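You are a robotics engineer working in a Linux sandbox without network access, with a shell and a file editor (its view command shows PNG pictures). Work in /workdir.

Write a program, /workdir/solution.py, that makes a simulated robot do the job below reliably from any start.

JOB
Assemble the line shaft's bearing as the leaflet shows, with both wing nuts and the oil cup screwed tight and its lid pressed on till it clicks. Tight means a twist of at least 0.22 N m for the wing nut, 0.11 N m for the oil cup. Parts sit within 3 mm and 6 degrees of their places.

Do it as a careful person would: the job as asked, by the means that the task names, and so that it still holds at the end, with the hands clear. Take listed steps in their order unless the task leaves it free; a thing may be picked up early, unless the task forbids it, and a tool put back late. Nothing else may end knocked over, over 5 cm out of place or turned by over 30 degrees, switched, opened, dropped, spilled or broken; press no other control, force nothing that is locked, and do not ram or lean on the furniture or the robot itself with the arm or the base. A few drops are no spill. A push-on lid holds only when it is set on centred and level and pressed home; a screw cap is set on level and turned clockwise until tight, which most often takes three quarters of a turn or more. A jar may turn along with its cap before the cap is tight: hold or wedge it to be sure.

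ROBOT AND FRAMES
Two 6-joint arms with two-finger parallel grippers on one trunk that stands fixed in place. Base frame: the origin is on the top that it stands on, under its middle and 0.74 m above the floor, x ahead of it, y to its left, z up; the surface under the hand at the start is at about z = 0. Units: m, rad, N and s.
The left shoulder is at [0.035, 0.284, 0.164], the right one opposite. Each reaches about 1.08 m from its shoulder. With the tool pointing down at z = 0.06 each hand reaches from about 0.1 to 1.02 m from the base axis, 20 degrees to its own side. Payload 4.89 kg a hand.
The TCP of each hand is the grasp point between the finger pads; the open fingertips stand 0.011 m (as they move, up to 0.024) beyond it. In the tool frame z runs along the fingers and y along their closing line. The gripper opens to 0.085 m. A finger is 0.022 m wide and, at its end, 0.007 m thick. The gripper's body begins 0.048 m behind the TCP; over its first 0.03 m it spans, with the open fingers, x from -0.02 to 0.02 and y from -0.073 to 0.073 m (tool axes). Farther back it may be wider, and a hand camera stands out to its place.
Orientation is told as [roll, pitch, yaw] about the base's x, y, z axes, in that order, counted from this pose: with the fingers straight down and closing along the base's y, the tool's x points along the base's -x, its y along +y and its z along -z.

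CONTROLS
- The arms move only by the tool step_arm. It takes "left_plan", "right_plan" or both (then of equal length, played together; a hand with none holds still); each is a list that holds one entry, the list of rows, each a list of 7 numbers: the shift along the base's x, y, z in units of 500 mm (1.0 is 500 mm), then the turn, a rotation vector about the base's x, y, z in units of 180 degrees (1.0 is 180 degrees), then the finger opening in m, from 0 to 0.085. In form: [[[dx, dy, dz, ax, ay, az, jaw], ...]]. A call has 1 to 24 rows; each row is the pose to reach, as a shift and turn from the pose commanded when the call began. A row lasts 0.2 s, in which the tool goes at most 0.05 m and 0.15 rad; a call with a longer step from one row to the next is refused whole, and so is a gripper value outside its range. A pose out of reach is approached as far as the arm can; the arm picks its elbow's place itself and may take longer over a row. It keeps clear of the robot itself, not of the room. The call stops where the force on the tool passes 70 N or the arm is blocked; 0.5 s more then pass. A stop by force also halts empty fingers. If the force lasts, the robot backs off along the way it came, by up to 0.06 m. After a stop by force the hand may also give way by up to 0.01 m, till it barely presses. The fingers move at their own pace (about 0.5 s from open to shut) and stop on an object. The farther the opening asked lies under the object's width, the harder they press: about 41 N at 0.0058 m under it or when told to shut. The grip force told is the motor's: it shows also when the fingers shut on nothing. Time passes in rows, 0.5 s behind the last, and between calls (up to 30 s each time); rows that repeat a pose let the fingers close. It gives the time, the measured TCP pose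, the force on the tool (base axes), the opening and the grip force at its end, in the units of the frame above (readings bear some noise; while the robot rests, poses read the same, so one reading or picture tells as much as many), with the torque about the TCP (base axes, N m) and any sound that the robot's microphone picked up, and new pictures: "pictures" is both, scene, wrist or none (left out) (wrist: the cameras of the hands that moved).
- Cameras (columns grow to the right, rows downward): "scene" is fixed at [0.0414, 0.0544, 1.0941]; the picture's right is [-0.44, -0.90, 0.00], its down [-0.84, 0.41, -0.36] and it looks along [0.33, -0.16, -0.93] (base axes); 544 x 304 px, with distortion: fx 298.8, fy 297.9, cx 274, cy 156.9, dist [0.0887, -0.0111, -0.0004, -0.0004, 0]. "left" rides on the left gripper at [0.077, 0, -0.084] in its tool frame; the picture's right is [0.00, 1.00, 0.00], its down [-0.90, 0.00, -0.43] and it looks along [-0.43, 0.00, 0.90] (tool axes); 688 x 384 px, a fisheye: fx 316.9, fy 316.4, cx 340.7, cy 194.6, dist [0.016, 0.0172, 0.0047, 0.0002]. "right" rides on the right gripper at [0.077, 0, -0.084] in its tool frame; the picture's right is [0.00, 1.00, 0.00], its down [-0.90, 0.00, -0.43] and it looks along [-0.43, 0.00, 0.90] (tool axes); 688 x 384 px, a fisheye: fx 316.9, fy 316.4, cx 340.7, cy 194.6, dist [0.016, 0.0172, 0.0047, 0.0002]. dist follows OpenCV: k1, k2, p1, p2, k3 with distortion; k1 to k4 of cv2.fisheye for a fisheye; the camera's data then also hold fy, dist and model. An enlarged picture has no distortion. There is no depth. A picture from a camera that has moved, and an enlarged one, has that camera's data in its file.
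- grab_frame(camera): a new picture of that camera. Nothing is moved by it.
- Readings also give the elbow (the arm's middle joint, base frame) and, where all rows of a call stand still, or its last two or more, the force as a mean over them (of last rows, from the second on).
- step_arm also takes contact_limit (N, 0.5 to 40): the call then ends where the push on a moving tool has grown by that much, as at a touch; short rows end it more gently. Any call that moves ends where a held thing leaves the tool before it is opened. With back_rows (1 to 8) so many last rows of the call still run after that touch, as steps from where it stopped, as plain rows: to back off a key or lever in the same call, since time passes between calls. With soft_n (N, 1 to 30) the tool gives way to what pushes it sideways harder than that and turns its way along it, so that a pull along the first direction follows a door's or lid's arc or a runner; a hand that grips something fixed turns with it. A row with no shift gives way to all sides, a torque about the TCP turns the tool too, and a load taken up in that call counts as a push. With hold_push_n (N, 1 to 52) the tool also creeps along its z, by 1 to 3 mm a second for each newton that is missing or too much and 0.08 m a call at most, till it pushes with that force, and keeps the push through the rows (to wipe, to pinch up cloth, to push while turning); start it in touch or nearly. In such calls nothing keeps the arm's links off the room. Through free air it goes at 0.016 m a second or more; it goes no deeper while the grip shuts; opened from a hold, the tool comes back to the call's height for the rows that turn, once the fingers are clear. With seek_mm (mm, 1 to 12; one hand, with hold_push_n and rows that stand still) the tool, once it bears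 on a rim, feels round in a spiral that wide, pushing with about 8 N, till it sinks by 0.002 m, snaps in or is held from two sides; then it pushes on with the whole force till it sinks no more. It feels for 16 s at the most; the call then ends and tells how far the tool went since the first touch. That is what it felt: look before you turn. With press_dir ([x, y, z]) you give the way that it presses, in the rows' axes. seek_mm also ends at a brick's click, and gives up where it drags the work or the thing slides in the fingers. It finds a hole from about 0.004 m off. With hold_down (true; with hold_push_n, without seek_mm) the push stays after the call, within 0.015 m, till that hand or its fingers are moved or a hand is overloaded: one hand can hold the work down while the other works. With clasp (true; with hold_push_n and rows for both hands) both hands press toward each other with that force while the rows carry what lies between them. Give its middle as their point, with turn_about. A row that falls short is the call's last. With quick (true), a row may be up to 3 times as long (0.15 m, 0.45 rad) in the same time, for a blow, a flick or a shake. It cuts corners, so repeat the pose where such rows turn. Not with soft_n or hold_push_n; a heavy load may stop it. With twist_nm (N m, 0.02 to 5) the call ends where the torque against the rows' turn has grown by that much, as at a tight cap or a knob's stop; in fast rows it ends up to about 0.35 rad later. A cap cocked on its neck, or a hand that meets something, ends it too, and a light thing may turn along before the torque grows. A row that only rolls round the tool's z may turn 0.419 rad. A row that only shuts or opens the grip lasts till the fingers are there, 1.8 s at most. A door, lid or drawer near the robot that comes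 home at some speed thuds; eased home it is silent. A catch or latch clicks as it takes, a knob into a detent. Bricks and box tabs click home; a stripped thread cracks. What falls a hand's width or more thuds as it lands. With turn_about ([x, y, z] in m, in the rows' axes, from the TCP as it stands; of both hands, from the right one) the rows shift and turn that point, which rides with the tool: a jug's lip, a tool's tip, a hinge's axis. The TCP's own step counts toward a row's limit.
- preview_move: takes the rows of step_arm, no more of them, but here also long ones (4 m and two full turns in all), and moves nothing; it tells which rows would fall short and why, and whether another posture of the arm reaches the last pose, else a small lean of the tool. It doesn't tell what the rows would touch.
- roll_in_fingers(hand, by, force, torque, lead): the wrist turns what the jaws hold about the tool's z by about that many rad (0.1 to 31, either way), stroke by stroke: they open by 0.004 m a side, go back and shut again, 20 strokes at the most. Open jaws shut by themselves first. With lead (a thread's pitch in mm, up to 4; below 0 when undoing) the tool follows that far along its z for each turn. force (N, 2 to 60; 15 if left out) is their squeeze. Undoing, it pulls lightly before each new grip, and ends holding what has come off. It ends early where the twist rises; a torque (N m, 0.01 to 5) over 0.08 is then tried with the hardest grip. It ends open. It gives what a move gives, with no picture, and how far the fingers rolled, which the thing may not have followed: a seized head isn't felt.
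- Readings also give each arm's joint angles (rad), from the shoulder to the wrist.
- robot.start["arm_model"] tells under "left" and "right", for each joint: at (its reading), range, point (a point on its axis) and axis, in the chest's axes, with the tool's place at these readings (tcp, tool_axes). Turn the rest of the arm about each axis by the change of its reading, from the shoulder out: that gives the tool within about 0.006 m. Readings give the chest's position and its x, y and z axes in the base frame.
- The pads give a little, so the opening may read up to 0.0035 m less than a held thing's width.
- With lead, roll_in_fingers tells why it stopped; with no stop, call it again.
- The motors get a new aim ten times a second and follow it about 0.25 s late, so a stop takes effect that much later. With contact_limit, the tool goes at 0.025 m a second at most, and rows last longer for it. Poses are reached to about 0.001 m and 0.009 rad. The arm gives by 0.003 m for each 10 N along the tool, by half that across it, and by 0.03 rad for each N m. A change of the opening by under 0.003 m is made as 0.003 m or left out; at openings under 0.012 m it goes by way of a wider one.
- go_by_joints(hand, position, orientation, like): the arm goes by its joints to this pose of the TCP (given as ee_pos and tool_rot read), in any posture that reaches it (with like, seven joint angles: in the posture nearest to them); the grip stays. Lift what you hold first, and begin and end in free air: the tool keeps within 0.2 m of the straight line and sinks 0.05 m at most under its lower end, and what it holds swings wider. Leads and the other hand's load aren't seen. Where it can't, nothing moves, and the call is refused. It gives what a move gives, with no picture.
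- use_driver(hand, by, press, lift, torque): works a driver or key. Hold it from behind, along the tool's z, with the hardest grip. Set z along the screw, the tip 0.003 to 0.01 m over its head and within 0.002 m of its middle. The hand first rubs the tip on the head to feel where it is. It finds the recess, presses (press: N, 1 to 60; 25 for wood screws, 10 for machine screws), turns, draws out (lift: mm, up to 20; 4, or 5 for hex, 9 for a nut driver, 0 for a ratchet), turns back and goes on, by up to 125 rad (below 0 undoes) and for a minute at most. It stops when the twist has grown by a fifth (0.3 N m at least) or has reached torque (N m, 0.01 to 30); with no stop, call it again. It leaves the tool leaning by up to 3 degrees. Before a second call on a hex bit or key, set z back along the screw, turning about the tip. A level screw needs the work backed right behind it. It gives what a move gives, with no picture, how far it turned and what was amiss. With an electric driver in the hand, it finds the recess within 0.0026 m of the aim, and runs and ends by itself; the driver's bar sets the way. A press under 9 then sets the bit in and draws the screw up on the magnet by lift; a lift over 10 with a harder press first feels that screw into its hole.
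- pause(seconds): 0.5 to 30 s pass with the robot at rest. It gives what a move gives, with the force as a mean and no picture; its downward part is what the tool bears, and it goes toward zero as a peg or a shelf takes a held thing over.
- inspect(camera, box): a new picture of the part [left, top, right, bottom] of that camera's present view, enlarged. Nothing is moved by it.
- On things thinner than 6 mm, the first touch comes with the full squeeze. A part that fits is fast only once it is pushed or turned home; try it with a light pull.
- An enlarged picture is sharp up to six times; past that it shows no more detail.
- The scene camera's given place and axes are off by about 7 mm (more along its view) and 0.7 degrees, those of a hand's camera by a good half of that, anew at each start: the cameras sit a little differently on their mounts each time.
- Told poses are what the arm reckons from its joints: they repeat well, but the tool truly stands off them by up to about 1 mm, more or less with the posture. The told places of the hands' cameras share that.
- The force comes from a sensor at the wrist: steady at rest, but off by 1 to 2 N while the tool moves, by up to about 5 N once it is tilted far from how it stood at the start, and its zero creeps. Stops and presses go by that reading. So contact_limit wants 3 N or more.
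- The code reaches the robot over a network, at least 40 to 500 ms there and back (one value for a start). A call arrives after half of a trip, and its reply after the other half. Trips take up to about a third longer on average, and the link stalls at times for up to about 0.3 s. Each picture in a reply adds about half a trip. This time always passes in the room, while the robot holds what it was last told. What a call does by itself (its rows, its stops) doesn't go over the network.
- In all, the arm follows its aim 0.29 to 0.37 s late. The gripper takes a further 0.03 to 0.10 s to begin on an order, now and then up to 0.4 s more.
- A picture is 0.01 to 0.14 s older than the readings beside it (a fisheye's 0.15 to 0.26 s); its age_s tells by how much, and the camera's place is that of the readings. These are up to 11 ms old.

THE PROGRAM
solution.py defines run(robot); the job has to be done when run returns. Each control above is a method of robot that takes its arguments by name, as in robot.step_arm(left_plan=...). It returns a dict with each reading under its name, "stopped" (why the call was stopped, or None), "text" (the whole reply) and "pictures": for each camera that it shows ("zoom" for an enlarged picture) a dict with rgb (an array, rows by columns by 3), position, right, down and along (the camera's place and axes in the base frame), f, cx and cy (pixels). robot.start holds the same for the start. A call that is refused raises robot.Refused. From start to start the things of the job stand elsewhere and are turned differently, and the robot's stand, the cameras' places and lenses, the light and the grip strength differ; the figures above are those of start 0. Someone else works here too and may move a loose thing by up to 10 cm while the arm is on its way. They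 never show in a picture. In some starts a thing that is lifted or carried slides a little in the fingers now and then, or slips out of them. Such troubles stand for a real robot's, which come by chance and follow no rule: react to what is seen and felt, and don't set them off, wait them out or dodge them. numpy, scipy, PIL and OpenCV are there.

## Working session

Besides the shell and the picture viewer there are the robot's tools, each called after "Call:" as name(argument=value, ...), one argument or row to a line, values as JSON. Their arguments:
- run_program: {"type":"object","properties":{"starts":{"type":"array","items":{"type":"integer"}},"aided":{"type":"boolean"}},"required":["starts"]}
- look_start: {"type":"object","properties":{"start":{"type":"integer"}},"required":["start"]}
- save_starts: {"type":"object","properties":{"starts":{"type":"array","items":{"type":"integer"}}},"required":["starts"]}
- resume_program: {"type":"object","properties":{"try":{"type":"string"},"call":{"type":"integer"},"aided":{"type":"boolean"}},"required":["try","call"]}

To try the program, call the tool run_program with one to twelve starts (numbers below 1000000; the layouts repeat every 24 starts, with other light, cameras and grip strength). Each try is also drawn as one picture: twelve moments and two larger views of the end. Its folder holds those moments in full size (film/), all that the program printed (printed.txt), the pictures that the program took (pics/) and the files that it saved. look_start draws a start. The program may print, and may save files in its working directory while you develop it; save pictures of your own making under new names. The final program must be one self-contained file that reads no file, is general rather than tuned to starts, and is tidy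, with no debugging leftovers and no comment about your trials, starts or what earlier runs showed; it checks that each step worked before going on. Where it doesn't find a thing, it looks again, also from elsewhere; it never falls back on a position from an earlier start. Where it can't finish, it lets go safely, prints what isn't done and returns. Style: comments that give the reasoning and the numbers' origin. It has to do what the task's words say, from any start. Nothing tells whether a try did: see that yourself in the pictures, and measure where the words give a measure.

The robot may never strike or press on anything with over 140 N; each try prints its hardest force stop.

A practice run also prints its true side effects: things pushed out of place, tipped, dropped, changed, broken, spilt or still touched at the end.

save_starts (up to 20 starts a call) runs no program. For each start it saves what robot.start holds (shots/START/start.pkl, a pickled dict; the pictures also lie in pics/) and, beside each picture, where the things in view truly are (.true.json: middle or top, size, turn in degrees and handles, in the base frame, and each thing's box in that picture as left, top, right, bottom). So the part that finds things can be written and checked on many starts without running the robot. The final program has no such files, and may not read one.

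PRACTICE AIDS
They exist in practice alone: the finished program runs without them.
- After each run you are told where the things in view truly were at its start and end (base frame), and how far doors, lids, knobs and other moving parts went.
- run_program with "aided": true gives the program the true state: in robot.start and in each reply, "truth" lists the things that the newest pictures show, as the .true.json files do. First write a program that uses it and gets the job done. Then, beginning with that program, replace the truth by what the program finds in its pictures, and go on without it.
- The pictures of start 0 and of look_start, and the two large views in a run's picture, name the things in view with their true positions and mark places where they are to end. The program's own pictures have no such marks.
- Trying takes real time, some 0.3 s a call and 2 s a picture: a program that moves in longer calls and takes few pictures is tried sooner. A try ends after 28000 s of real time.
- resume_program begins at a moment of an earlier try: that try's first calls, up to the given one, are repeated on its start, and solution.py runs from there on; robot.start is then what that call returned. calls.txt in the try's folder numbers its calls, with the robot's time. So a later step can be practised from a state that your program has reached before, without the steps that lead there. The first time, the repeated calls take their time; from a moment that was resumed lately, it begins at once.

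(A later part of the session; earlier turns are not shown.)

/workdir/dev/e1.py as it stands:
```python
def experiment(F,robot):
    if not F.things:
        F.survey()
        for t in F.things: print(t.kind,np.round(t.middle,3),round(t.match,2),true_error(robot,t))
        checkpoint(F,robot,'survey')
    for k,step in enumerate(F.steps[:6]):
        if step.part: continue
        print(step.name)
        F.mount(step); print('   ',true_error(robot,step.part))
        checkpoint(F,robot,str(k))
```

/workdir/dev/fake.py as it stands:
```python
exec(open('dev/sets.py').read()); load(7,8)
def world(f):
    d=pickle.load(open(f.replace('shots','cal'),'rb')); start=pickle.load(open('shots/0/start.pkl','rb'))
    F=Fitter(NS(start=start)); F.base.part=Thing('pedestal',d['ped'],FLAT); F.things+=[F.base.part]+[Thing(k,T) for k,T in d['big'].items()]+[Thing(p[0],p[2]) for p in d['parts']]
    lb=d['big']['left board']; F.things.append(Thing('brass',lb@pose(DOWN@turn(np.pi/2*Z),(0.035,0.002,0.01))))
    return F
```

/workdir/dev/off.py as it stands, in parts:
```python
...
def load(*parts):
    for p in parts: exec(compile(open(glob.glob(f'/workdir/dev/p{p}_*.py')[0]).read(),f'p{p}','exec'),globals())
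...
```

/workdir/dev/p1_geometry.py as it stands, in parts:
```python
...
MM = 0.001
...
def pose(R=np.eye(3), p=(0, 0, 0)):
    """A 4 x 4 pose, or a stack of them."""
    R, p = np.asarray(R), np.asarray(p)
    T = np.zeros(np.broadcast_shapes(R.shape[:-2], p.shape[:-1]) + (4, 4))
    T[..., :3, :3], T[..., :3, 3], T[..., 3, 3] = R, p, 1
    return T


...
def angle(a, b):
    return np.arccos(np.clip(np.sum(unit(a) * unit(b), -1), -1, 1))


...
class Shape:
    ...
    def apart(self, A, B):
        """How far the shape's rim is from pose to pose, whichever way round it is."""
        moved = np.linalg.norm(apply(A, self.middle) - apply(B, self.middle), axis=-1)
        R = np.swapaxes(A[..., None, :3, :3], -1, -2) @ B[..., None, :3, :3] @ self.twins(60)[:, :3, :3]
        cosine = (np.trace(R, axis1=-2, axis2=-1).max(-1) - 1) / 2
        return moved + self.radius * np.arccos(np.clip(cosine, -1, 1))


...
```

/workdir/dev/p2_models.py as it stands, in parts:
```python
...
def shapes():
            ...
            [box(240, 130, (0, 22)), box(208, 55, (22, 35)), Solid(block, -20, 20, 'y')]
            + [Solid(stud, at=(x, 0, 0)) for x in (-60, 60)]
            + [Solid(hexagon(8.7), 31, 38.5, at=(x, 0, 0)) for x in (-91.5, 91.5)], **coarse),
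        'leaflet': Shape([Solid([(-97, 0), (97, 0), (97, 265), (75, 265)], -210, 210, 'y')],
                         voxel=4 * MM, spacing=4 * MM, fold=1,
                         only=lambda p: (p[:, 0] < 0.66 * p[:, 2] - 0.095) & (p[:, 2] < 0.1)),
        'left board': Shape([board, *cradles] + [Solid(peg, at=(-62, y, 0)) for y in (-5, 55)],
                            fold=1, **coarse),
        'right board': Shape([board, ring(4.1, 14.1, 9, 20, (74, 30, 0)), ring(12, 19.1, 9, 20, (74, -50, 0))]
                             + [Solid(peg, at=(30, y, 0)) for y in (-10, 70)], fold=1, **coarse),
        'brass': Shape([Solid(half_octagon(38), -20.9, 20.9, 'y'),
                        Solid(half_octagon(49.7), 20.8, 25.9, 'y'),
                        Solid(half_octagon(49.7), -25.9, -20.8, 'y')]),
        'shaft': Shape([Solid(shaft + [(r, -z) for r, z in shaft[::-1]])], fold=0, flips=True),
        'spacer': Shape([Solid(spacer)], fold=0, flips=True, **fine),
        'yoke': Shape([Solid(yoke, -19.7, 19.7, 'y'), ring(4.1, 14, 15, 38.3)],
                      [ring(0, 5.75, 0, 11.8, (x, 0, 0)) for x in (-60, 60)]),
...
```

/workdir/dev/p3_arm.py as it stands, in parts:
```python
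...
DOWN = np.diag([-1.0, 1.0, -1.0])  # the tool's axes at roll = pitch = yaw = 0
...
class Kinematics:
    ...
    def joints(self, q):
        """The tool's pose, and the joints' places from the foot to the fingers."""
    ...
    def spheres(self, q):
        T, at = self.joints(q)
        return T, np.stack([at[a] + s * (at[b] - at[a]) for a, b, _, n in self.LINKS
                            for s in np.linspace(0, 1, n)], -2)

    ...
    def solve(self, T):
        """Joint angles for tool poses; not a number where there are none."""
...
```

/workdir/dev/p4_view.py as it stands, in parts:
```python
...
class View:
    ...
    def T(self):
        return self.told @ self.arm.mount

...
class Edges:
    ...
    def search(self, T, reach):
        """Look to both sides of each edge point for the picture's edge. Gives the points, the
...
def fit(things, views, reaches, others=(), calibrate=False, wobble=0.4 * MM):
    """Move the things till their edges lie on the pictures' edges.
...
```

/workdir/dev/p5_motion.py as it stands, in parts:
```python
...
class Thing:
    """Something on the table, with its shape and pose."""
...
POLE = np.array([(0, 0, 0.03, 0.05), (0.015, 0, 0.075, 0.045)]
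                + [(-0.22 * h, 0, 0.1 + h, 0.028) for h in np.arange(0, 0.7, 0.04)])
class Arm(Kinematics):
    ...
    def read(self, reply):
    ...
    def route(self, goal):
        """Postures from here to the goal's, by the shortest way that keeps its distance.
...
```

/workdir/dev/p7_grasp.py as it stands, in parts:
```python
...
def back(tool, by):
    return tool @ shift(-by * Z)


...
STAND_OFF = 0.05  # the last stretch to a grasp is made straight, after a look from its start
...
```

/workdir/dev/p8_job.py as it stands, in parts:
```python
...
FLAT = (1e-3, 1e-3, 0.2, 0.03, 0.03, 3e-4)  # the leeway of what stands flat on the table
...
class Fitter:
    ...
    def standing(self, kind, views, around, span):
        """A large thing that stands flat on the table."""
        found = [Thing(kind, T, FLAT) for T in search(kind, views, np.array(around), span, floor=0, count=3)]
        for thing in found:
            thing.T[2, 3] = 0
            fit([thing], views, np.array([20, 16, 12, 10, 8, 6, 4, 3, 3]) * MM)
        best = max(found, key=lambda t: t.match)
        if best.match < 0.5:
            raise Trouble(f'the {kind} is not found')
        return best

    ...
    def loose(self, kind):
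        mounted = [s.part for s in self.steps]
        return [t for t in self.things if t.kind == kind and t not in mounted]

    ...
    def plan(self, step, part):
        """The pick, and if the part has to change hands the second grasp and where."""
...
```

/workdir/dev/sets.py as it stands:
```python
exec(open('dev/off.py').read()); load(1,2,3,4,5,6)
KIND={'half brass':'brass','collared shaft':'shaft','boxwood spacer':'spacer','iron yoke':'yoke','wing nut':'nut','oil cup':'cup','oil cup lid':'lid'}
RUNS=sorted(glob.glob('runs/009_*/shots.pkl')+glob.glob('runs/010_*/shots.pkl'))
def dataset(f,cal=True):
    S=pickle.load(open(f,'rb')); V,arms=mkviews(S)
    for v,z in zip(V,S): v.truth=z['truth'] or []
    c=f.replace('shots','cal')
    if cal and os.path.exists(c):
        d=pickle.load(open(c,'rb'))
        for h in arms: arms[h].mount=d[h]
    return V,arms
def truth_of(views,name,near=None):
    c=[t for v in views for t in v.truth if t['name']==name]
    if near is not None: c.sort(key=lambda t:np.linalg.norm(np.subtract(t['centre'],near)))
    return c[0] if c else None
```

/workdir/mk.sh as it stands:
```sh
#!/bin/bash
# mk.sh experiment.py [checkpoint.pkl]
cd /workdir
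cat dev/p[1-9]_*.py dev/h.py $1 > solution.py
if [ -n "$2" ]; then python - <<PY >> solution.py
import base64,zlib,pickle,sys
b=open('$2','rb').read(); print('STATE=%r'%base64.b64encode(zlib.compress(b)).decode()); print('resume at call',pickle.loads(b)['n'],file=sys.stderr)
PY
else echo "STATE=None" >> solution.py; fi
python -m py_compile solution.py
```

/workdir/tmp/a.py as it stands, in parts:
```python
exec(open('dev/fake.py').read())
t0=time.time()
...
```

Call:
run_program(
  starts=[97,108,101],
  aided=true,
)

```text
start 97: the program ran to its end; ended at 33 s after 16 calls; force stops 0; side effects: none; picture: runs/011_start97/film.png
truly, at the start (base frame, m): bearing pedestal middle [0.226, 0.044, 0.05], turned -128.0 degrees; half brass middle [0.235, 0.232, 0.018], turned -74.0 degrees; half brass middle [0.365, 0.337, 0.023], turned 90.0 degrees; collared shaft middle [0.37, 0.273, 0.029], turned -90.0 degrees; boxwood spacer middle [0.316, 0.218, 0.012], turned -20.0 degrees; boxwood spacer middle [0.259, 0.345, 0.016], turned -56.0 degrees; iron yoke middle [0.267, -0.221, 0.03], turned 51.0 degrees; wing nut middle [0.389, -0.091, 0.009], turned 13.0 degrees; wing nut middle [0.403, -0.338, 0.007], turned -180.0 degrees; oil cup middle [0.503, -0.299, 0.015], turned -48.0 degrees; oil cup lid middle [0.323, -0.336, 0.015], turned -74.0 degrees; bearing leaflet middle [0.583, 0.117, 0.133], turned -92.0 degrees; left bearing board middle [0.33, 0.335, 0.015], turned -90.0 degrees
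truly, at the end (base frame, m): bearing pedestal middle [0.226, 0.044, 0.05], turned -128.0 degrees; half brass middle [0.235, 0.232, 0.018], turned -74.0 degrees; half brass middle [0.365, 0.337, 0.023], turned 90.0 degrees; collared shaft middle [0.37, 0.273, 0.029], turned -90.0 degrees; boxwood spacer middle [0.316, 0.218, 0.012], turned -20.0 degrees; boxwood spacer middle [0.259, 0.345, 0.016], turned -56.0 degrees; iron yoke middle [0.267, -0.221, 0.03], turned 51.0 degrees; wing nut middle [0.389, -0.091, 0.009], turned 13.0 degrees; wing nut middle [0.403, -0.338, 0.007], turned -180.0 degrees; oil cup middle [0.503, -0.299, 0.015], turned -48.0 degrees; oil cup lid middle [0.323, -0.336, 0.015], turned -74.0 degrees; new carrot seed tin middle [0.42, -0.68, 0.141], turned -74.0 degrees; stone dish middle [0.23, -0.7, 0.146], turned -14.0 degrees; bearing leaflet middle [0.583, 0.117, 0.133], turned -92.0 degrees; left bearing board middle [0.33, 0.335, 0.015], turned -90.0 degrees; right bearing board middle [0.33, -0.215, 0.01], turned -90.0 degrees
truly, parts that move: cabbage seed drawer slides from 0 (shut) to 195 (open) mm: 0 at the start, 0 to 0 on the way, 0 at the end
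Traceback (most recent call last):
  File "solution.py", line 1747, in run
    try: experiment(F,robot)
         ~~~~~~~~~~^^^^^^^^^
  File "solution.py", line 1754, in experiment
    F.survey()
    ~~~~~~~~^^
  File "solution.py", line 1435, in survey
    self.things.append(self.standing(arm.name + ' board', views, (0.3, -0.28 * arm.side), 0.2))
                       ~~~~~~~~~~~~~^^^^^^^^^^^^^^^^^^^^^^^^^^^^^^^^^^^^^^^^^^^^^^^^^^^^^^^^^^
  File "solution.py", line 1421, in standing
    raise Trouble(f'the {kind} is not found')
<run_path>.Trouble: the left board is not found
real 28 sim 32.7 pictures 4

start 108: the program ran to its end; ended at 32 s after 16 calls; force stops 0; side effects: none; picture: runs/011_start108/film.png
truly, at the start (base frame, m): bearing pedestal middle [0.318, 0.068, 0.05], turned -134.0 degrees; half brass middle [0.459, 0.415, 0.016], turned 172.0 degrees; half brass middle [0.38, 0.333, 0.023], turned 91.0 degrees; collared shaft middle [0.387, 0.27, 0.029], turned -89.0 degrees; boxwood spacer middle [0.217, 0.261, 0.006], turned 150.0 degrees; boxwood spacer middle [0.222, 0.409, 0.006], turned 76.0 degrees; iron yoke middle [0.225, -0.124, 0.028], turned 1.0 degrees; wing nut middle [0.327, -0.142, 0.017], turned -92.0 degrees; wing nut middle [0.263, -0.244, 0.017], turned -104.0 degrees; oil cup middle [0.468, -0.24, 0.014], turned -2.0 degrees; oil cup lid middle [0.216, -0.214, 0.013], turned -20.0 degrees; bearing leaflet middle [0.602, 0.032, 0.133], turned -84.0 degrees; right bearing board middle [0.329, -0.216, 0.01], turned -92.0 degrees; left bearing board middle [0.345, 0.33, 0.015], turned -89.0 degrees
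truly, at the end (base frame, m): bearing pedestal middle [0.318, 0.068, 0.05], turned -134.0 degrees; half brass middle [0.459, 0.415, 0.016], turned 172.0 degrees; half brass middle [0.38, 0.333, 0.023], turned 91.0 degrees; collared shaft middle [0.387, 0.27, 0.029], turned -89.0 degrees; boxwood spacer middle [0.217, 0.261, 0.006], turned 150.0 degrees; boxwood spacer middle [0.222, 0.409, 0.006], turned 76.0 degrees; iron yoke middle [0.225, -0.124, 0.028], turned 1.0 degrees; wing nut middle [0.327, -0.142, 0.017], turned -92.0 degrees; wing nut middle [0.263, -0.244, 0.017], turned -104.0 degrees; oil cup middle [0.468, -0.24, 0.014], turned -2.0 degrees; oil cup lid middle [0.216, -0.214, 0.013], turned -20.0 degrees; new carrot seed tin middle [0.42, -0.68, 0.141], turned -74.0 degrees; stone dish middle [0.23, -0.7, 0.146], turned -14.0 degrees; left bearing board middle [0.345, 0.33, 0.015], turned -89.0 degrees; bearing leaflet middle [0.602, 0.032, 0.133], turned -84.0 degrees; right bearing board middle [0.329, -0.216, 0.01], turned -92.0 degrees
truly, parts that move: cabbage seed drawer slides from 0 (shut) to 195 (open) mm: 0 at the start, 0 to 0 on the way, 0 at the end
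Traceback (most recent call last):
  File "solution.py", line 1747, in run
    try: experiment(F,robot)
         ~~~~~~~~~~^^^^^^^^^
  File "solution.py", line 1754, in experiment
    F.survey()
    ~~~~~~~~^^
  File "solution.py", line 1433, in survey
    self.base.part = self.standing('pedestal', views[2:], (0.3, 0), 0.22)
                     ~~~~~~~~~~~~~^^^^^^^^^^^^^^^^^^^^^^^^^^^^^^^^^^^^^^^
  File "solution.py", line 1421, in standing
    raise Trouble(f'the {kind} is not found')
<run_path>.Trouble: the pedestal is not found
real 24 sim 31.4 pictures 4

start 101: the program ran to its end; ended at 29 s after 16 calls; force stops 0; side effects: none; picture: runs/011_start101/film.png
truly, at the start (base frame, m): bearing pedestal middle [0.26, -0.068, 0.05], turned 3.0 degrees; half brass middle [0.188, 0.3, 0.013], turned 102.0 degrees; half brass middle [0.324, 0.175, 0.023], turned 90.0 degrees; collared shaft middle [0.396, 0.276, 0.023], turned 147.0 degrees; boxwood spacer middle [0.303, 0.08, 0.016], turned 118.0 degrees; boxwood spacer middle [0.222, 0.096, 0.016], turned 159.0 degrees; iron yoke middle [0.222, -0.378, 0.03], turned -23.0 degrees; wing nut middle [0.291, -0.491, 0.007], turned 24.0 degrees; wing nut middle [0.364, -0.451, 0.017], turned 13.0 degrees; oil cup middle [0.249, -0.234, 0.014], turned 109.0 degrees; oil cup lid middle [0.379, -0.262, 0.022], turned -115.0 degrees; stone dish middle [0.18, -0.85, 0.146], turned -14.0 degrees; bearing leaflet middle [0.535, -0.076, 0.133], turned -87.0 degrees; new carrot seed tin middle [0.37, -0.83, 0.141], turned -74.0 degrees; left bearing board middle [0.289, 0.173, 0.015], turned -90.0 degrees
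truly, at the end (base frame, m): bearing pedestal middle [0.26, -0.068, 0.05], turned 3.0 degrees; half brass middle [0.188, 0.3, 0.013], turned 102.0 degrees; half brass middle [0.324, 0.175, 0.023], turned 90.0 degrees; collared shaft middle [0.396, 0.276, 0.023], turned 147.0 degrees; boxwood spacer middle [0.303, 0.08, 0.016], turned 118.0 degrees; boxwood spacer middle [0.222, 0.096, 0.016], turned 159.0 degrees; iron yoke middle [0.222, -0.378, 0.03], turned -23.0 degrees; wing nut middle [0.291, -0.491, 0.007], turned 24.0 degrees; wing nut middle [0.364, -0.451, 0.017], turned 13.0 degrees; oil cup middle [0.249, -0.234, 0.014], turned 109.0 degrees; oil cup lid middle [0.379, -0.262, 0.022], turned -115.0 degrees; left bearing board middle [0.289, 0.173, 0.015], turned -90.0 degrees; right bearing board middle [0.28, -0.365, 0.01], turned -90.0 degrees; new carrot seed tin middle [0.37, -0.83, 0.141], turned -74.0 degrees; bearing leaflet middle [0.535, -0.076, 0.133], turned -87.0 degrees; stone dish middle [0.18, -0.85, 0.146], turned -14.0 degrees
Traceback (most recent call last):
  File "solution.py", line 1747, in run
    try: experiment(F,robot)
         ~~~~~~~~~~^^^^^^^^^
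  File "solution.py", line 1754, in experiment
    F.survey()
    ~~~~~~~~^^
  File "solution.py", line 1433, in survey
    self.base.part = self.standing('pedestal', views[2:], (0.3, 0), 0.22)
                     ~~~~~~~~~~~~~^^^^^^^^^^^^^^^^^^^^^^^^^^^^^^^^^^^^^^^
  File "solution.py", line 1421, in standing
    raise Trouble(f'the {kind} is not found')
<run_path>.Trouble: the pedestal is not found
real 23 sim 28.6 pictures 4
```

```bash
cd /workdir; cat > tmp/b.py <<'EOF'
exec(open('dev/sets.py').read()); load(7,8)
for f in RUNS:
    V,arms=dataset(f,cal=False); d=pickle.load(open(f.replace('shots','cal'),'rb'))
    W={h:[v for v in V if v.tag=='wide' and v.arm.name==h] for h in arms}
    out=[]
    for kind,views,around,span,T0 in (('pedestal',W['left'][2:],(0.3,0),0.22,d['ped']),('leaflet',W['left'],(0.56,0),0.24,d['big']['leaflet']),('left board',W['left'],(0.3,0.28),0.2,d['big']['left board']),('right board',W['right'],(0.3,-0.28),0.2,d['big']['right board'])):
        found=[Thing(kind,T,FLAT) for T in search(kind,views,np.array(around),span,floor=0,count=3)]
        for t in found:
            t.T[2,3]=0; fit([t],views,np.array([20,16,12,10,8,6,4,3,3])*MM,wobble=float(sys.argv[1])*MM)
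        out.append(kind[:5]+' '+' '.join(f'{t.match:.2f}/{t.shape.apart(t.T,T0)*1000:.0f}' for t in found))
    print(f[5:-10],' | '.join(out))
EOF
python tmp/b.py 0.4 > tmp/o1 & python tmp/b.py 3 > tmp/o2; wait; cat tmp/o1; echo; cat tmp/o2
```

```text
009_start108 pedes 0.42/8 0.18/390 0.23/376 | leafl 0.53/6 0.21/710 0.12/456 | left  0.43/8 0.36/476 0.17/280 | right 0.78/1 0.53/468 0.47/699
009_start109 pedes 0.65/3 0.13/486 0.16/241 | leafl 0.79/11 0.48/173 0.30/622 | left  0.61/2 0.47/468 0.30/249 | right 0.62/3 0.45/470 0.32/249
010_start101 pedes 0.48/3 0.18/445 0.18/325 | leafl 0.83/5 0.24/726 0.25/569 | left  0.46/5 0.33/472 0.17/215 | right 0.77/2 0.52/467 0.21/428
010_start103 pedes 0.70/2 0.17/494 0.18/505 | leafl 0.86/3 0.34/610 0.37/683 | left  0.61/2 0.41/470 0.21/446 | right 0.52/5 0.38/470 0.39/697
010_start106 pedes 0.63/2 0.20/52 0.19/475 | leafl 0.82/8 0.25/473 0.29/124 | left  0.52/4 0.36/468 0.29/241 | right 0.57/3 0.41/469 0.30/250
010_start107 pedes 0.43/9 0.19/40 0.36/14 | leafl 0.57/8 0.27/604 0.12/737 | left  0.37/9 0.32/476 0.18/276 | right 0.42/6 0.32/470 0.23/463
010_start110 pedes 0.63/4 0.14/460 0.13/295 | leafl 0.85/5 0.24/300 0.18/637 | left  0.64/2 0.43/470 0.26/250 | right 0.38/5 0.29/469 0.39/702
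010_start113 pedes 0.46/4 0.20/407 0.19/412 | leafl 0.73/2 0.34/621 0.18/614 | left  0.39/3 0.26/471 0.19/624 | right 0.69/2 0.46/468 0.38/663
010_start117 pedes 0.56/2 0.17/330 0.16/84 | leafl 0.87/7 0.17/649 0.23/336 | left  0.52/5 0.36/472 0.30/250 | right 0.54/6 0.41/470 0.27/317
010_start118 pedes 0.55/2 0.19/473 0.23/46 | leafl 0.88/1 0.49/306 0.20/331 | left  0.50/2 0.33/470 0.35/698 | right 0.45/3 0.32/468 0.19/248
010_start97 pedes 0.64/1 0.22/389 0.21/49 | leafl 0.72/4 0.21/678 0.20/382 | left  0.48/3 0.38/469 0.31/250 | right 0.51/2 0.37/469 0.37/707
010_start99 pedes 0.49/2 0.16/284 0.22/334 | leafl 0.75/4 0.20/279 0.15/306 | left  0.48/3 0.34/469 0.25/253 | right 0.42/9 0.34/474 0.21/458

009_start108 pedes 0.75/3 0.20/390 0.23/376 | leafl 0.87/3 0.34/711 0.13/450 | left  0.68/4 0.53/472 0.17/280 | right 0.83/1 0.58/467 0.55/699
009_start109 pedes 0.76/2 0.15/490 0.16/241 | leafl 0.88/9 0.56/173 0.39/625 | left  0.73/3 0.55/469 0.35/249 | right 0.82/2 0.60/468 0.38/248
010_start101 pedes 0.71/3 0.19/445 0.18/325 | leafl 0.92/4 0.40/725 0.45/571 | left  0.73/2 0.53/470 0.18/214 | right 0.80/2 0.53/467 0.22/431
010_start103 pedes 0.78/1 0.17/495 0.18/506 | leafl 0.89/4 0.44/612 0.37/682 | left  0.71/1 0.50/469 0.21/446 | right 0.81/3 0.57/468 0.51/699
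010_start106 pedes 0.74/4 0.20/51 0.21/477 | leafl 0.89/8 0.30/476 0.28/124 | left  0.70/4 0.49/469 0.33/240 | right 0.79/2 0.55/469 0.36/248
010_start107 pedes 0.69/2 0.19/40 0.69/2 | leafl 0.85/6 0.44/626 0.44/703 | left  0.63/4 0.51/472 0.17/275 | right 0.82/6 0.54/471 0.30/460
010_start110 pedes 0.77/2 0.15/460 0.12/292 | leafl 0.93/4 0.27/293 0.39/623 | left  0.78/2 0.55/469 0.31/249 | right 0.81/2 0.56/468 0.54/700
010_start113 pedes 0.76/3 0.23/407 0.20/411 | leafl 0.87/0 0.47/621 0.18/618 | left  0.72/2 0.52/470 0.20/623 | right 0.80/1 0.56/468 0.48/665
010_start117 pedes 0.74/1 0.16/332 0.17/83 | leafl 0.90/6 0.44/641 0.26/337 | left  0.74/2 0.54/469 0.40/248 | right 0.78/4 0.55/468 0.30/316
010_start118 pedes 0.71/2 0.21/476 0.23/46 | leafl 0.92/1 0.50/302 0.20/331 | left  0.67/1 0.48/469 0.42/698 | right 0.81/2 0.55/469 0.32/249
010_start97 pedes 0.74/1 0.23/389 0.21/49 | leafl 0.90/5 0.21/680 0.26/386 | left  0.64/2 0.50/470 0.36/250 | right 0.81/2 0.57/469 0.54/706
010_start99 pedes 0.75/1 0.16/284 0.23/334 | leafl 0.87/7 0.20/278 0.17/300 | left  0.71/2 0.51/469 0.32/251 | right 0.78/4 0.56/469 0.27/455
```

```bash
cd /workdir; sed -i 's/fit(\[thing\], views, np.array(\[20, 16, 12, 10, 8, 6, 4, 3, 3\]) \* MM)/fit([thing], views, np.array([20, 16, 12, 10, 8, 6, 4, 3, 3]) * MM, wobble=3 * MM)/' dev/p8_job.py; ./mk.sh dev/e1.py
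```

```text
(no output)
```

Call:
run_program(
  starts=[97,108,101],
  aided=true,
)

```text
start 97: the program ran to its end; ended at 170 s after 60 calls; force stops 0; side effects: none; picture: runs/012_start97/film.png
truly, at the start (base frame, m): bearing pedestal middle [0.226, 0.044, 0.05], turned -128.0 degrees; half brass middle [0.235, 0.232, 0.018], turned -74.0 degrees; half brass middle [0.365, 0.337, 0.023], turned 90.0 degrees; collared shaft middle [0.37, 0.273, 0.029], turned -90.0 degrees; boxwood spacer middle [0.316, 0.218, 0.012], turned -20.0 degrees; boxwood spacer middle [0.259, 0.345, 0.016], turned -56.0 degrees; iron yoke middle [0.267, -0.221, 0.03], turned 51.0 degrees; wing nut middle [0.389, -0.091, 0.009], turned 13.0 degrees; wing nut middle [0.403, -0.338, 0.007], turned -180.0 degrees; oil cup middle [0.503, -0.299, 0.015], turned -48.0 degrees; oil cup lid middle [0.323, -0.336, 0.015], turned -74.0 degrees; bearing leaflet middle [0.583, 0.117, 0.133], turned -92.0 degrees; left bearing board middle [0.33, 0.335, 0.015], turned -90.0 degrees
truly, at the end (base frame, m): bearing pedestal middle [0.226, 0.044, 0.05], turned -128.0 degrees; half brass middle [0.235, 0.232, 0.018], turned -74.0 degrees; half brass middle [0.365, 0.337, 0.023], turned 90.0 degrees; collared shaft middle [0.37, 0.273, 0.029], turned -90.0 degrees; boxwood spacer middle [0.316, 0.218, 0.012], turned -20.0 degrees; boxwood spacer middle [0.259, 0.345, 0.016], turned -56.0 degrees; iron yoke middle [0.267, -0.221, 0.03], turned 51.0 degrees; wing nut middle [0.389, -0.091, 0.009], turned 13.0 degrees; wing nut middle [0.403, -0.338, 0.007], turned -180.0 degrees; oil cup middle [0.503, -0.299, 0.015], turned -48.0 degrees; oil cup lid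 middle [0.323, -0.336, 0.015], turned -74.0 degrees; left bearing board middle [0.33, 0.335, 0.015], turned -90.0 degrees; bearing leaflet middle [0.583, 0.117, 0.133], turned -92.0 degrees; right bearing board middle [0.33, -0.215, 0.01], turned -90.0 degrees
truly, parts that move: cabbage seed drawer slides from 0 (shut) to 195 (open) mm: 0 at the start, 0 to 0 on the way, 0 at the end
pedestal [0.227 0.045 0.05 ] 0.7 true-est [-0.5 -0.8  0.4] tilt 0 yaw -128.0
leaflet [0.586 0.115 0.133] 0.8 no truth
left board [0.331 0.337 0.015] 0.63 no truth
right board [ 0.329 -0.215  0.01 ] 0.77 no truth
yoke [ 0.267 -0.221  0.026] 0.66 true-est [0.5 0.1 3.6] tilt 0 yaw 51.0
spacer [0.317 0.22  0.012] 0.79 true-est [-0.6 -2.5 -0.4] tilt 37 yaw -20.0
brass [0.365 0.339 0.023] 0.59 true-est [-0.1 -2.2 -0.4] tilt 180 yaw 90.0
spacer [0.258 0.347 0.017] 0.76 true-est [ 0.7 -2.3 -0.5] tilt 0 yaw -56.0
brass [0.234 0.235 0.018] 0.54 true-est [ 1.4 -3.3 -0.1] tilt 12 yaw -74.0
shaft [0.37  0.275 0.028] 0.5 true-est [ 0.3 -2.2  1. ] tilt 3 yaw -90.0
nut [ 0.39  -0.091  0.005] 0.52 true-est [-1.2 -0.3  4.1] tilt 94 yaw 13.0
cup [ 0.503 -0.3    0.014] 0.54 true-est [-0.4  1.5  1. ] tilt 90 yaw -48.0
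nut [ 0.402 -0.338  0.007] 0.46 true-est [0.6 0.5 0.3] tilt 112 yaw -180.0
lid [ 0.323 -0.336  0.014] 0.52 true-est [0.3 0.5 0.9] tilt 46 yaw -74.0
# checkpoint survey at call 50, t 109, real 186
lower half brass
Traceback (most recent call last):
  File "solution.py", line 1747, in run
    try: experiment(F,robot)
         ~~~~~~~~~~^^^^^^^^^
  File "solution.py", line 1760, in experiment
    F.mount(step); print('   ',true_error(robot,step.part))
    ~~~~~~~^^^^^^
  File "solution.py", line 1682, in mount
    arm = self.fetch(step)
  File "solution.py", line 1620, in fetch
    self.pick_up(pick, part, views)
    ~~~~~~~~~~~~^^^^^^^^^^^^^^^^^^^
  File "solution.py", line 1548, in pick_up
    arm.travel(back(part.T @ pick.grasp, STAND_OFF))
    ~~~~~~~~~~^^^^^^^^^^^^^^^^^^^^^^^^^^^^^^^^^^^^^^
  File "solution.py", line 877, in travel
    raise Trouble(f'the {self.name} arm was stopped: {reply["stopped"]}')
<run_path>.Trouble: the right arm was stopped: out of reach
real 221 sim 170.0 pictures 16

start 108: the program ran to its end; ended at 194 s after 73 calls; force stops 0; side effects: pb brass low is still touched; picture: runs/012_start108/film.png
truly, at the start (base frame, m): bearing pedestal middle [0.318, 0.068, 0.05], turned -134.0 degrees; half brass middle [0.459, 0.415, 0.016], turned 172.0 degrees; half brass middle [0.38, 0.333, 0.023], turned 91.0 degrees; collared shaft middle [0.387, 0.27, 0.029], turned -89.0 degrees; boxwood spacer middle [0.217, 0.261, 0.006], turned 150.0 degrees; boxwood spacer middle [0.222, 0.409, 0.006], turned 76.0 degrees; iron yoke middle [0.225, -0.124, 0.028], turned 1.0 degrees; wing nut middle [0.327, -0.142, 0.017], turned -92.0 degrees; wing nut middle [0.263, -0.244, 0.017], turned -104.0 degrees; oil cup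 middle [0.468, -0.24, 0.014], turned -2.0 degrees; oil cup lid middle [0.216, -0.214, 0.013], turned -20.0 degrees; bearing leaflet middle [0.602, 0.032, 0.133], turned -84.0 degrees; right bearing board middle [0.329, -0.216, 0.01], turned -92.0 degrees; left bearing board middle [0.345, 0.33, 0.015], turned -89.0 degrees
truly, at the end (base frame, m): bearing pedestal middle [0.318, 0.068, 0.05], turned -134.0 degrees; half brass middle [0.318, 0.068, 0.09], turned -134.0 degrees; half brass middle [0.38, 0.333, 0.023], turned 91.0 degrees; collared shaft middle [0.387, 0.27, 0.029], turned -89.0 degrees; boxwood spacer middle [0.217, 0.261, 0.006], turned 150.0 degrees; boxwood spacer middle [0.222, 0.409, 0.006], turned 76.0 degrees; iron yoke middle [0.225, -0.124, 0.028], turned 1.0 degrees; wing nut middle [0.327, -0.142, 0.017], turned -92.0 degrees; wing nut middle [0.263, -0.244, 0.017], turned -104.0 degrees; oil cup middle [0.468, -0.24, 0.014], turned -2.0 degrees; oil cup lid middle [0.216, -0.214, 0.013], turned -20.0 degrees; new carrot seed tin middle [0.42, -0.68, 0.141], turned -74.0 degrees; bearing leaflet middle [0.602, 0.032, 0.133], turned -84.0 degrees; left bearing board middle [0.345, 0.33, 0.015], turned -89.0 degrees; stone dish middle [0.23, -0.7, 0.146], turned -14.0 degrees; right bearing board middle [0.329, -0.216, 0.01], turned -92.0 degrees
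truly, parts that move: cabbage seed drawer slides from 0 (shut) to 195 (open) mm: 0 at the start, 0 to 0 on the way, 0 at the end
pedestal [0.317 0.068 0.051] 0.71 true-est [ 0.7  0.5 -0.5] tilt 0 yaw -134.0
leaflet [0.605 0.031 0.133] 0.82 no truth
left board [0.344 0.33  0.015] 0.69 no truth
right board [ 0.33  -0.217  0.01 ] 0.8 no truth
yoke [ 0.225 -0.125  0.025] 0.71 true-est [0.4 1.1 3.1] tilt 6 yaw 1.0
lid [ 0.216 -0.214  0.013] 0.74 true-est [0.4 0.2 0.2] tilt 11 yaw -20.0
spacer [0.221 0.408 0.007] 0.76 true-est [ 1.1  0.8 -0.9] tilt 0 yaw 76.0
nut [ 0.263 -0.244  0.016] 0.64 true-est [0.  0.1 0.7] tilt 112 yaw -104.0
nut [ 0.328 -0.142  0.016] 0.63 true-est [-0.6 -0.2  0.9] tilt 112 yaw -92.0
brass [0.38  0.333 0.022] 0.56 true-est [ 0.1 -0.4  1.4] tilt 180 yaw 91.0
spacer [0.216 0.26  0.006] 0.69 true-est [ 1.2  0.8 -0.2] tilt 0 yaw 150.0
cup [ 0.469 -0.239  0.013] 0.6 true-est [-1.3 -0.6  0.9] tilt 58 yaw -2.0
shaft [0.386 0.27  0.028] 0.49 true-est [0.6 0.3 0.7] tilt 3 yaw -89.0
brass [0.459 0.416 0.015] 0.53 true-est [-0.4 -0.7  1.1] tilt 45 yaw 172.0
# checkpoint survey at call 50, t 104, real 174
lower half brass
Traceback (most recent call last):
  File "solution.py", line 1747, in run
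    try: experiment(F,robot)
         ~~~~~~~~~~^^^^^^^^^
  File "solution.py", line 1760, in experiment
    F.mount(step); print('   ',true_error(robot,step.part))
    ~~~~~~~^^^^^^
  File "solution.py", line 1684, in mount
    half = self.line_up(arm, step)
  File "solution.py", line 1653, in line_up
    views = [arm.other.picture(point, half) if n else self.watch(arm, point, half), arm.picture(point, half)]
                                                      ~~~~~~~~~~^^^^^^^^^^^^^^^^^^
  File "solution.py", line 1636, in watch
    return arm.other.look(point, half, 0.25, (0.8, 1.0, 1.2), cost)
           ~~~~~~~~~~~~~~^^^^^^^^^^^^^^^^^^^^^^^^^^^^^^^^^^^^^^^^^^
  File "solution.py", line 921, in look
    raise Trouble(f'the {self.name} camera finds no place to look from')
<run_path>.Trouble: the right camera finds no place to look from
real 241 sim 193.5 pictures 17

start 101: the program ran to its end; ended at 147 s after 60 calls; force stops 0; side effects: none; picture: runs/012_start101/film.png
truly, at the start (base frame, m): bearing pedestal middle [0.26, -0.068, 0.05], turned 3.0 degrees; half brass middle [0.188, 0.3, 0.013], turned 102.0 degrees; half brass middle [0.324, 0.175, 0.023], turned 90.0 degrees; collared shaft middle [0.396, 0.276, 0.023], turned 147.0 degrees; boxwood spacer middle [0.303, 0.08, 0.016], turned 118.0 degrees; boxwood spacer middle [0.222, 0.096, 0.016], turned 159.0 degrees; iron yoke middle [0.222, -0.378, 0.03], turned -23.0 degrees; wing nut middle [0.291, -0.491, 0.007], turned 24.0 degrees; wing nut middle [0.364, -0.451, 0.017], turned 13.0 degrees; oil cup middle [0.249, -0.234, 0.014], turned 109.0 degrees; oil cup lid middle [0.379, -0.262, 0.022], turned -115.0 degrees; stone dish middle [0.18, -0.85, 0.146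], turned -14.0 degrees; bearing leaflet middle [0.535, -0.076, 0.133], turned -87.0 degrees; new carrot seed tin middle [0.37, -0.83, 0.141], turned -74.0 degrees; left bearing board middle [0.289, 0.173, 0.015], turned -90.0 degrees
truly, at the end (base frame, m): bearing pedestal middle [0.26, -0.068, 0.05], turned 3.0 degrees; half brass middle [0.188, 0.3, 0.013], turned 102.0 degrees; half brass middle [0.324, 0.175, 0.023], turned 90.0 degrees; collared shaft middle [0.396, 0.276, 0.023], turned 147.0 degrees; boxwood spacer middle [0.303, 0.08, 0.016], turned 118.0 degrees; boxwood spacer middle [0.222, 0.096, 0.016], turned 159.0 degrees; iron yoke middle [0.222, -0.378, 0.03], turned -23.0 degrees; wing nut middle [0.291, -0.491, 0.007], turned 24.0 degrees; wing nut middle [0.364, -0.451, 0.017], turned 13.0 degrees; oil cup middle [0.249, -0.234, 0.014], turned 109.0 degrees; oil cup lid middle [0.379, -0.262, 0.022], turned -115.0 degrees; left bearing board middle [0.289, 0.173, 0.015], turned -90.0 degrees; bearing leaflet middle [0.535, -0.076, 0.133], turned -87.0 degrees
pedestal [ 0.26  -0.068  0.051] 0.74 true-est [ 0.2  0.4 -0.5] tilt 0 yaw 3.0
leaflet [ 0.537 -0.074  0.133] 0.8 no truth
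left board [0.289 0.173 0.014] 0.73 no truth
right board [ 0.281 -0.365  0.01 ] 0.79 no truth
yoke [ 0.222 -0.379  0.028] 0.77 true-est [-0.3  0.6  2.1] tilt 0 yaw -23.0
spacer [0.304 0.08  0.019] 0.78 true-est [-0.5  0.1 -2.9] tilt 0 yaw 118.0
lid [ 0.379 -0.262  0.02 ] 0.74 true-est [ 0.3 -0.1  1.6] tilt 0 yaw -115.0
brass [0.325 0.176 0.02 ] 0.59 true-est [-1.1 -0.8  2.5] tilt 180 yaw 90.0
spacer [0.222 0.095 0.018] 0.8 true-est [-0.2  0.7 -1.6] tilt 0 yaw 159.0
nut [ 0.365 -0.451  0.015] 0.6 true-est [-0.6  0.1  1.6] tilt 113 yaw 13.0
cup [ 0.249 -0.234  0.014] 0.59 true-est [0.4 0.4 0.2] tilt 58 yaw 109.0
shaft [0.396 0.276 0.021] 0.51 true-est [-0.2  0.   1.9] tilt 9 yaw 147.0
brass [0.187 0.299 0.012] 0.49 true-est [0.9 1.  1.3] tilt 0 yaw 102.0
nut [ 0.292 -0.492  0.006] 0.57 true-est [-1.1  0.7  0.9] tilt 112 yaw 24.0
# checkpoint survey at call 50, t 92, real 167
lower half brass
Traceback (most recent call last):
  File "solution.py", line 1747, in run
    try: experiment(F,robot)
         ~~~~~~~~~~^^^^^^^^^
  File "solution.py", line 1760, in experiment
    F.mount(step); print('   ',true_error(robot,step.part))
    ~~~~~~~^^^^^^
  File "solution.py", line 1682, in mount
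    arm = self.fetch(step)
  File "solution.py", line 1620, in fetch
    self.pick_up(pick, part, views)
    ~~~~~~~~~~~~^^^^^^^^^^^^^^^^^^^
  File "solution.py", line 1548, in pick_up
    arm.travel(back(part.T @ pick.grasp, STAND_OFF))
    ~~~~~~~~~~^^^^^^^^^^^^^^^^^^^^^^^^^^^^^^^^^^^^^^
  File "solution.py", line 877, in travel
    raise Trouble(f'the {self.name} arm was stopped: {reply["stopped"]}')
<run_path>.Trouble: the right arm was stopped: out of reach
real 201 sim 146.5 pictures 16
```

```bash
cd /workdir; tail -4 runs/012_start97/log.txt | cut -c1-700; echo; tail -3 runs/012_start101/log.txt | cut -c1-700; echo; tail -14 runs/012_start108/log.txt | cut -c1-300; tail -3 runs/012_start108/calls.txt
```

```text
57 inspect left
58 t162.9 step_arm left_plan=16 | [0.3301 0.5001 0.3303] F[-0.2 -0.3 -0.3] M[ 0.05 -0.04  0.02] w0.0851 g0.1 STOP=None ["left joints allow a turn about the tool's z of: [2.269, -3.84]"]
59 t168.2 step_arm right_plan=21 | [0.3717 0.1239 0.1455] F[-0.4 -0.1  0.8] M[0.03 0.   0.02] w0.0851 g0.1 STOP=None ["right joints allow a turn about the tool's z of: [3.665, -2.269]"]
60 t170.0 step_arm right_plan=5 | [0.2611 0.2103 0.095 ] F[-0.6 -1.2  0.9] M[ 0.16 -0.07  0.04] w0.0851 g0.1 STOP=None ['right hand out of reach, approached as far as the arm can: row 4 (row 4: the arm would meet the other arm; short by 0.008 m and 0.017 rad)', "right joints allow a turn about the tool's z of: [0.349, 0.0]"]

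58 t139.9 step_arm left_plan=16 | [0.3298 0.5006 0.3295] F[ 0.5  0.4 -0.6] M[-0.04  0.05 -0.03] w0.0853 g0.1 STOP=None ["left joints allow a turn about the tool's z of: [2.269, -3.84]"]
59 t144.9 step_arm right_plan=21 | [0.4189 0.1363 0.1911] F[ 0.5 -0.1 -0.1] M[0.01 0.07 0.  ] w0.0853 g0.0 STOP=None ["right joints allow a turn about the tool's z of: [3.491, -2.443]"]
60 t146.5 step_arm right_plan=8 | [0.2847 0.2511 0.1188] F[ 0.3 -0.1  0. ] M[0.02 0.03 0.  ] w0.0853 g0.0 STOP=None ['right hand out of reach, approached as far as the arm can: row 5 (row 5: the arm would meet the other arm; short by 0.01 m and 0.017 rad)', "right joints allow a turn about the tool's z of: [0.0, -1.92]"]

60 t160.8 step_arm left_plan=19 | [0.4879 0.411  0.0697] F[ 0.1  2.1 -1. ] M[-0.22  0.06  0.19] w0.0853 g0.1 STOP=None ["left joints allow a turn about the tool's z of: [5.76, -0.175]"]
61 t162.6 pause seconds=1.0 | [0.488  0.4109 0.0698] F[ 0.3  2.2 -1. ] M[-0.22  0.09  0.18] w0.0853 g0.0 | [ 0.3301 -0.4997  0.3303] F[ 0.7 -0.1 -0.8] M[0.01 0.09 0.  ] w0.0853 g0.2
62 inspect left
63 t164.7 step_arm left_plan=2 | [0.488  0.411  0.0697] F[ 0.3  2.2 -0.9] M[-0.22  0.09  0.19] w0.0584 g0.0 STOP=None ["left joints allow a turn about the tool's z of: [5.76, -0.175]"]
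64 t165.8 step_arm left_plan=1 | [0.4754 0.412  0.0483] F[ 0.2  2.4 -0.3] M[-0.28  0.06  0.23] w0.0584 g0.1 STOP=None ["left joints allow a turn about the tool's z of: [5.76, -0.175]"]
65 t168.6 step_arm left_plan=9 contact_limit=6 | [0.463  0.4136 0.0265] F[ 1.   1.9 -0.3] M[-0.2   0.13  0.19] w0.0584 g0.1 STOP=None ["left joints allow a turn about the tool's z of: [5.76, -0.175]"]
66 t170.8 step_arm left_plan=2 | [0.4631 0.4135 0.0266] F[ 0.5  2.4 -0.6] M[-0.24  0.11  0.2 ] w0.0519 g29.0 STOP=None ["left joints allow a turn about the tool's z of: [5.76, -0.175]"]
67 t172.1 pause seconds=0.5 | [0.4631 0.4135 0.0266] F[ 0.3  2.2 -0.7] M[-0.23  0.1   0.2 ] w0.0519 g28.2 | [ 0.3301 -0.4997  0.3303] F[ 0.5 -0.3 -0.7] M[0.03 0.07 0.01] w0.0853 g0.1
68 t174.2 step_arm left_plan=6 | [0.4628 0.4138 0.0665] F[ 0.7  2.7 -2.9] M[-0.32  0.15  0.22] w0.0519 g28.7 STOP=None ["left joints allow a turn about the tool's z of: [5.76, -0.175]"]
69 t175.5 step_arm right_plan=1 | [ 0.3301 -0.4997  0.3303] F[ 0.8  0.  -0.9] M[0.   0.11 0.  ] w0.0853 g0.1 STOP=None ["right joints allow a turn about the tool's z of: [3.84, -2.269]"]
70 t181.2 step_arm left_plan=21 | [0.4103 0.2505 0.15  ] F[ 0.5  2.1 -3.2] M[-0.23  0.13  0.14] w0.0519 g28.7 STOP=None ["left joints allow a turn about the tool's z of: [4.712, -1.396]"]
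71 t186.4 step_arm left_plan=21 | [0.3569 0.1702 0.1714] F[-0.2  1.2 -2.9] M[-0.13  0.01  0.06] w0.0519 g28.7 STOP=None ["left joints allow a turn about the tool's z of: [3.316, -2.618]"]
72 t191.8 step_arm left_plan=21 | [0.3148 0.0887 0.1352] F[-1.5  0.1 -2. ] M[-0.03 -0.22  0.  ] w0.0519 g28.4 STOP=None ["left joints allow a turn about the tool's z of: [1.745, -4.189]"]
73 t193.5 step_arm left_plan=4 | [0.3143 0.0645 0.0998] F[ 0.  -1.4 -2.2] M[0.18 0.02 0.07] w0.0519 g28.7 STOP=None ["left joints allow a turn about the tool's z of: [1.396, -4.538]"]
71 186.4 s step_arm
72 191.8 s step_arm
73 193.5 s step_arm
```

```bash
cd /workdir; cat > tmp/c.py <<'EOF'
exec(open('dev/fake.py').read())
def revive(f):
    st=pickle.load(open(f,'rb')); start=pickle.load(open('shots/0/start.pkl','rb')); start.update(st['start'])
    F=Fitter(NS(start=start)); F.things+=[Thing(*t) for t in st['things']]
    for s,i in zip([F.base]+F.steps,st['parts']): s.part=None if i is None else F.things[i]
    for a,d in zip(F.arms,st['arms']):
        a.__dict__.update(d); a.held=None if d['held'] is None else F.things[d['held']]
    return F
def put(a,T): a.tool=a.aim=T; a.q=a.solve(T)
EOF
cat tmp/c.py | tail -8 >> dev/fake.py
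cat > tmp/d.py <<'EOF'
exec(open('dev/fake.py').read())
np.set_printoptions(precision=3,suppress=True,linewidth=200)
for n,at in ((97,[0.2611,0.2103,0.095]),(101,[0.2847,0.2511,0.1188])):
    F=revive(f'runs/012_start{n}/cp_survey.pkl'); L,R=F.arms; put(L,pose(DOWN,(0.33,0.5,0.33))); put(R,pose(DOWN,(0.33,-0.5,0.33)))
    step=F.steps[0]; part=min(F.loose('brass'),key=lambda t: angle(t.T[:3,2],Z))
    p,t,w=F.plan(step,part); T=back(part.T@p.grasp,STAND_OFF); print(p.arm.name,p.cost,T[:3,3],T[:3,2],T[:3,0])
    q=R.route(R.solve(T)); k=np.linalg.norm(R.joints(q)[0][:,:3,3]-at,axis=1).argmin()
    for k in (k-3,k,len(q)-1):
        a=R.spheres(q[k])[1]; b=L.spheres(L.q)[1]; d=np.linalg.norm(a[:,None]-b,axis=-1)-R.RADII[:,None]-R.RADII; i,j=np.unravel_index(d.argmin(),d.shape)
        print(k,len(q),R.joints(q[k])[0][:3,3],q[k],i,j,d.min(),a[i],b[j], 'pole',(np.linalg.norm(a[:,None]-POLE[:,:3],axis=-1)-R.RADII[:,None]-POLE[:,3]).min())
print(L.base)
EOF
python tmp/d.py
```

```text
right 1.3172187394649248 [0.221 0.23  0.078] [ 0.196  0.078 -0.977] [ 0.275 -0.961 -0.022]
61 67 [0.303 0.182 0.112] [ 1.033  0.438  1.706  2.282  1.711 -0.685] 42 5 0.0876945775034719 [0.24  0.172 0.176] [0.157 0.322 0.164] pole 0.14836377328823017
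64 67 [0.255 0.213 0.092] [ 1.122  0.489  1.69   2.324  1.718 -0.68 ] 37 9 0.03508793465288947 [0.215 0.199 0.294] [0.101 0.266 0.281] pole 0.12872471451366463
66 67 [0.221 0.23  0.078] [ 1.182  0.523  1.68   2.352  1.723 -0.677] 37 9 -0.0025907015464772115 [0.181 0.214 0.28 ] [0.101 0.266 0.281] pole 0.1151228753573191
right 1.5175482576207213 [0.187 0.3   0.072] [-0.003 -0.008 -1.   ] [ 0.214 -0.977  0.007]
60 70 [0.34  0.214 0.147] [ 0.948  0.527  1.415  1.935  1.536 -0.577] 43 5 0.09653968549826336 [0.301 0.215 0.186] [0.158 0.322 0.164] pole 0.14697642907251282
63 70 [0.293 0.247 0.123] [ 1.036  0.581  1.393  1.967  1.548 -0.576] 42 5 0.03814732939878751 [0.245 0.244 0.199] [0.158 0.322 0.164] pole 0.12497507981118303
69 70 [0.187 0.3   0.072] [ 1.211  0.69   1.349  2.03   1.571 -0.575] 40 5 -0.06586644314675588 [0.188 0.3   0.172] [0.158 0.322 0.164] pole 0.07539875537945454
[0.06  0.42  0.164]
```

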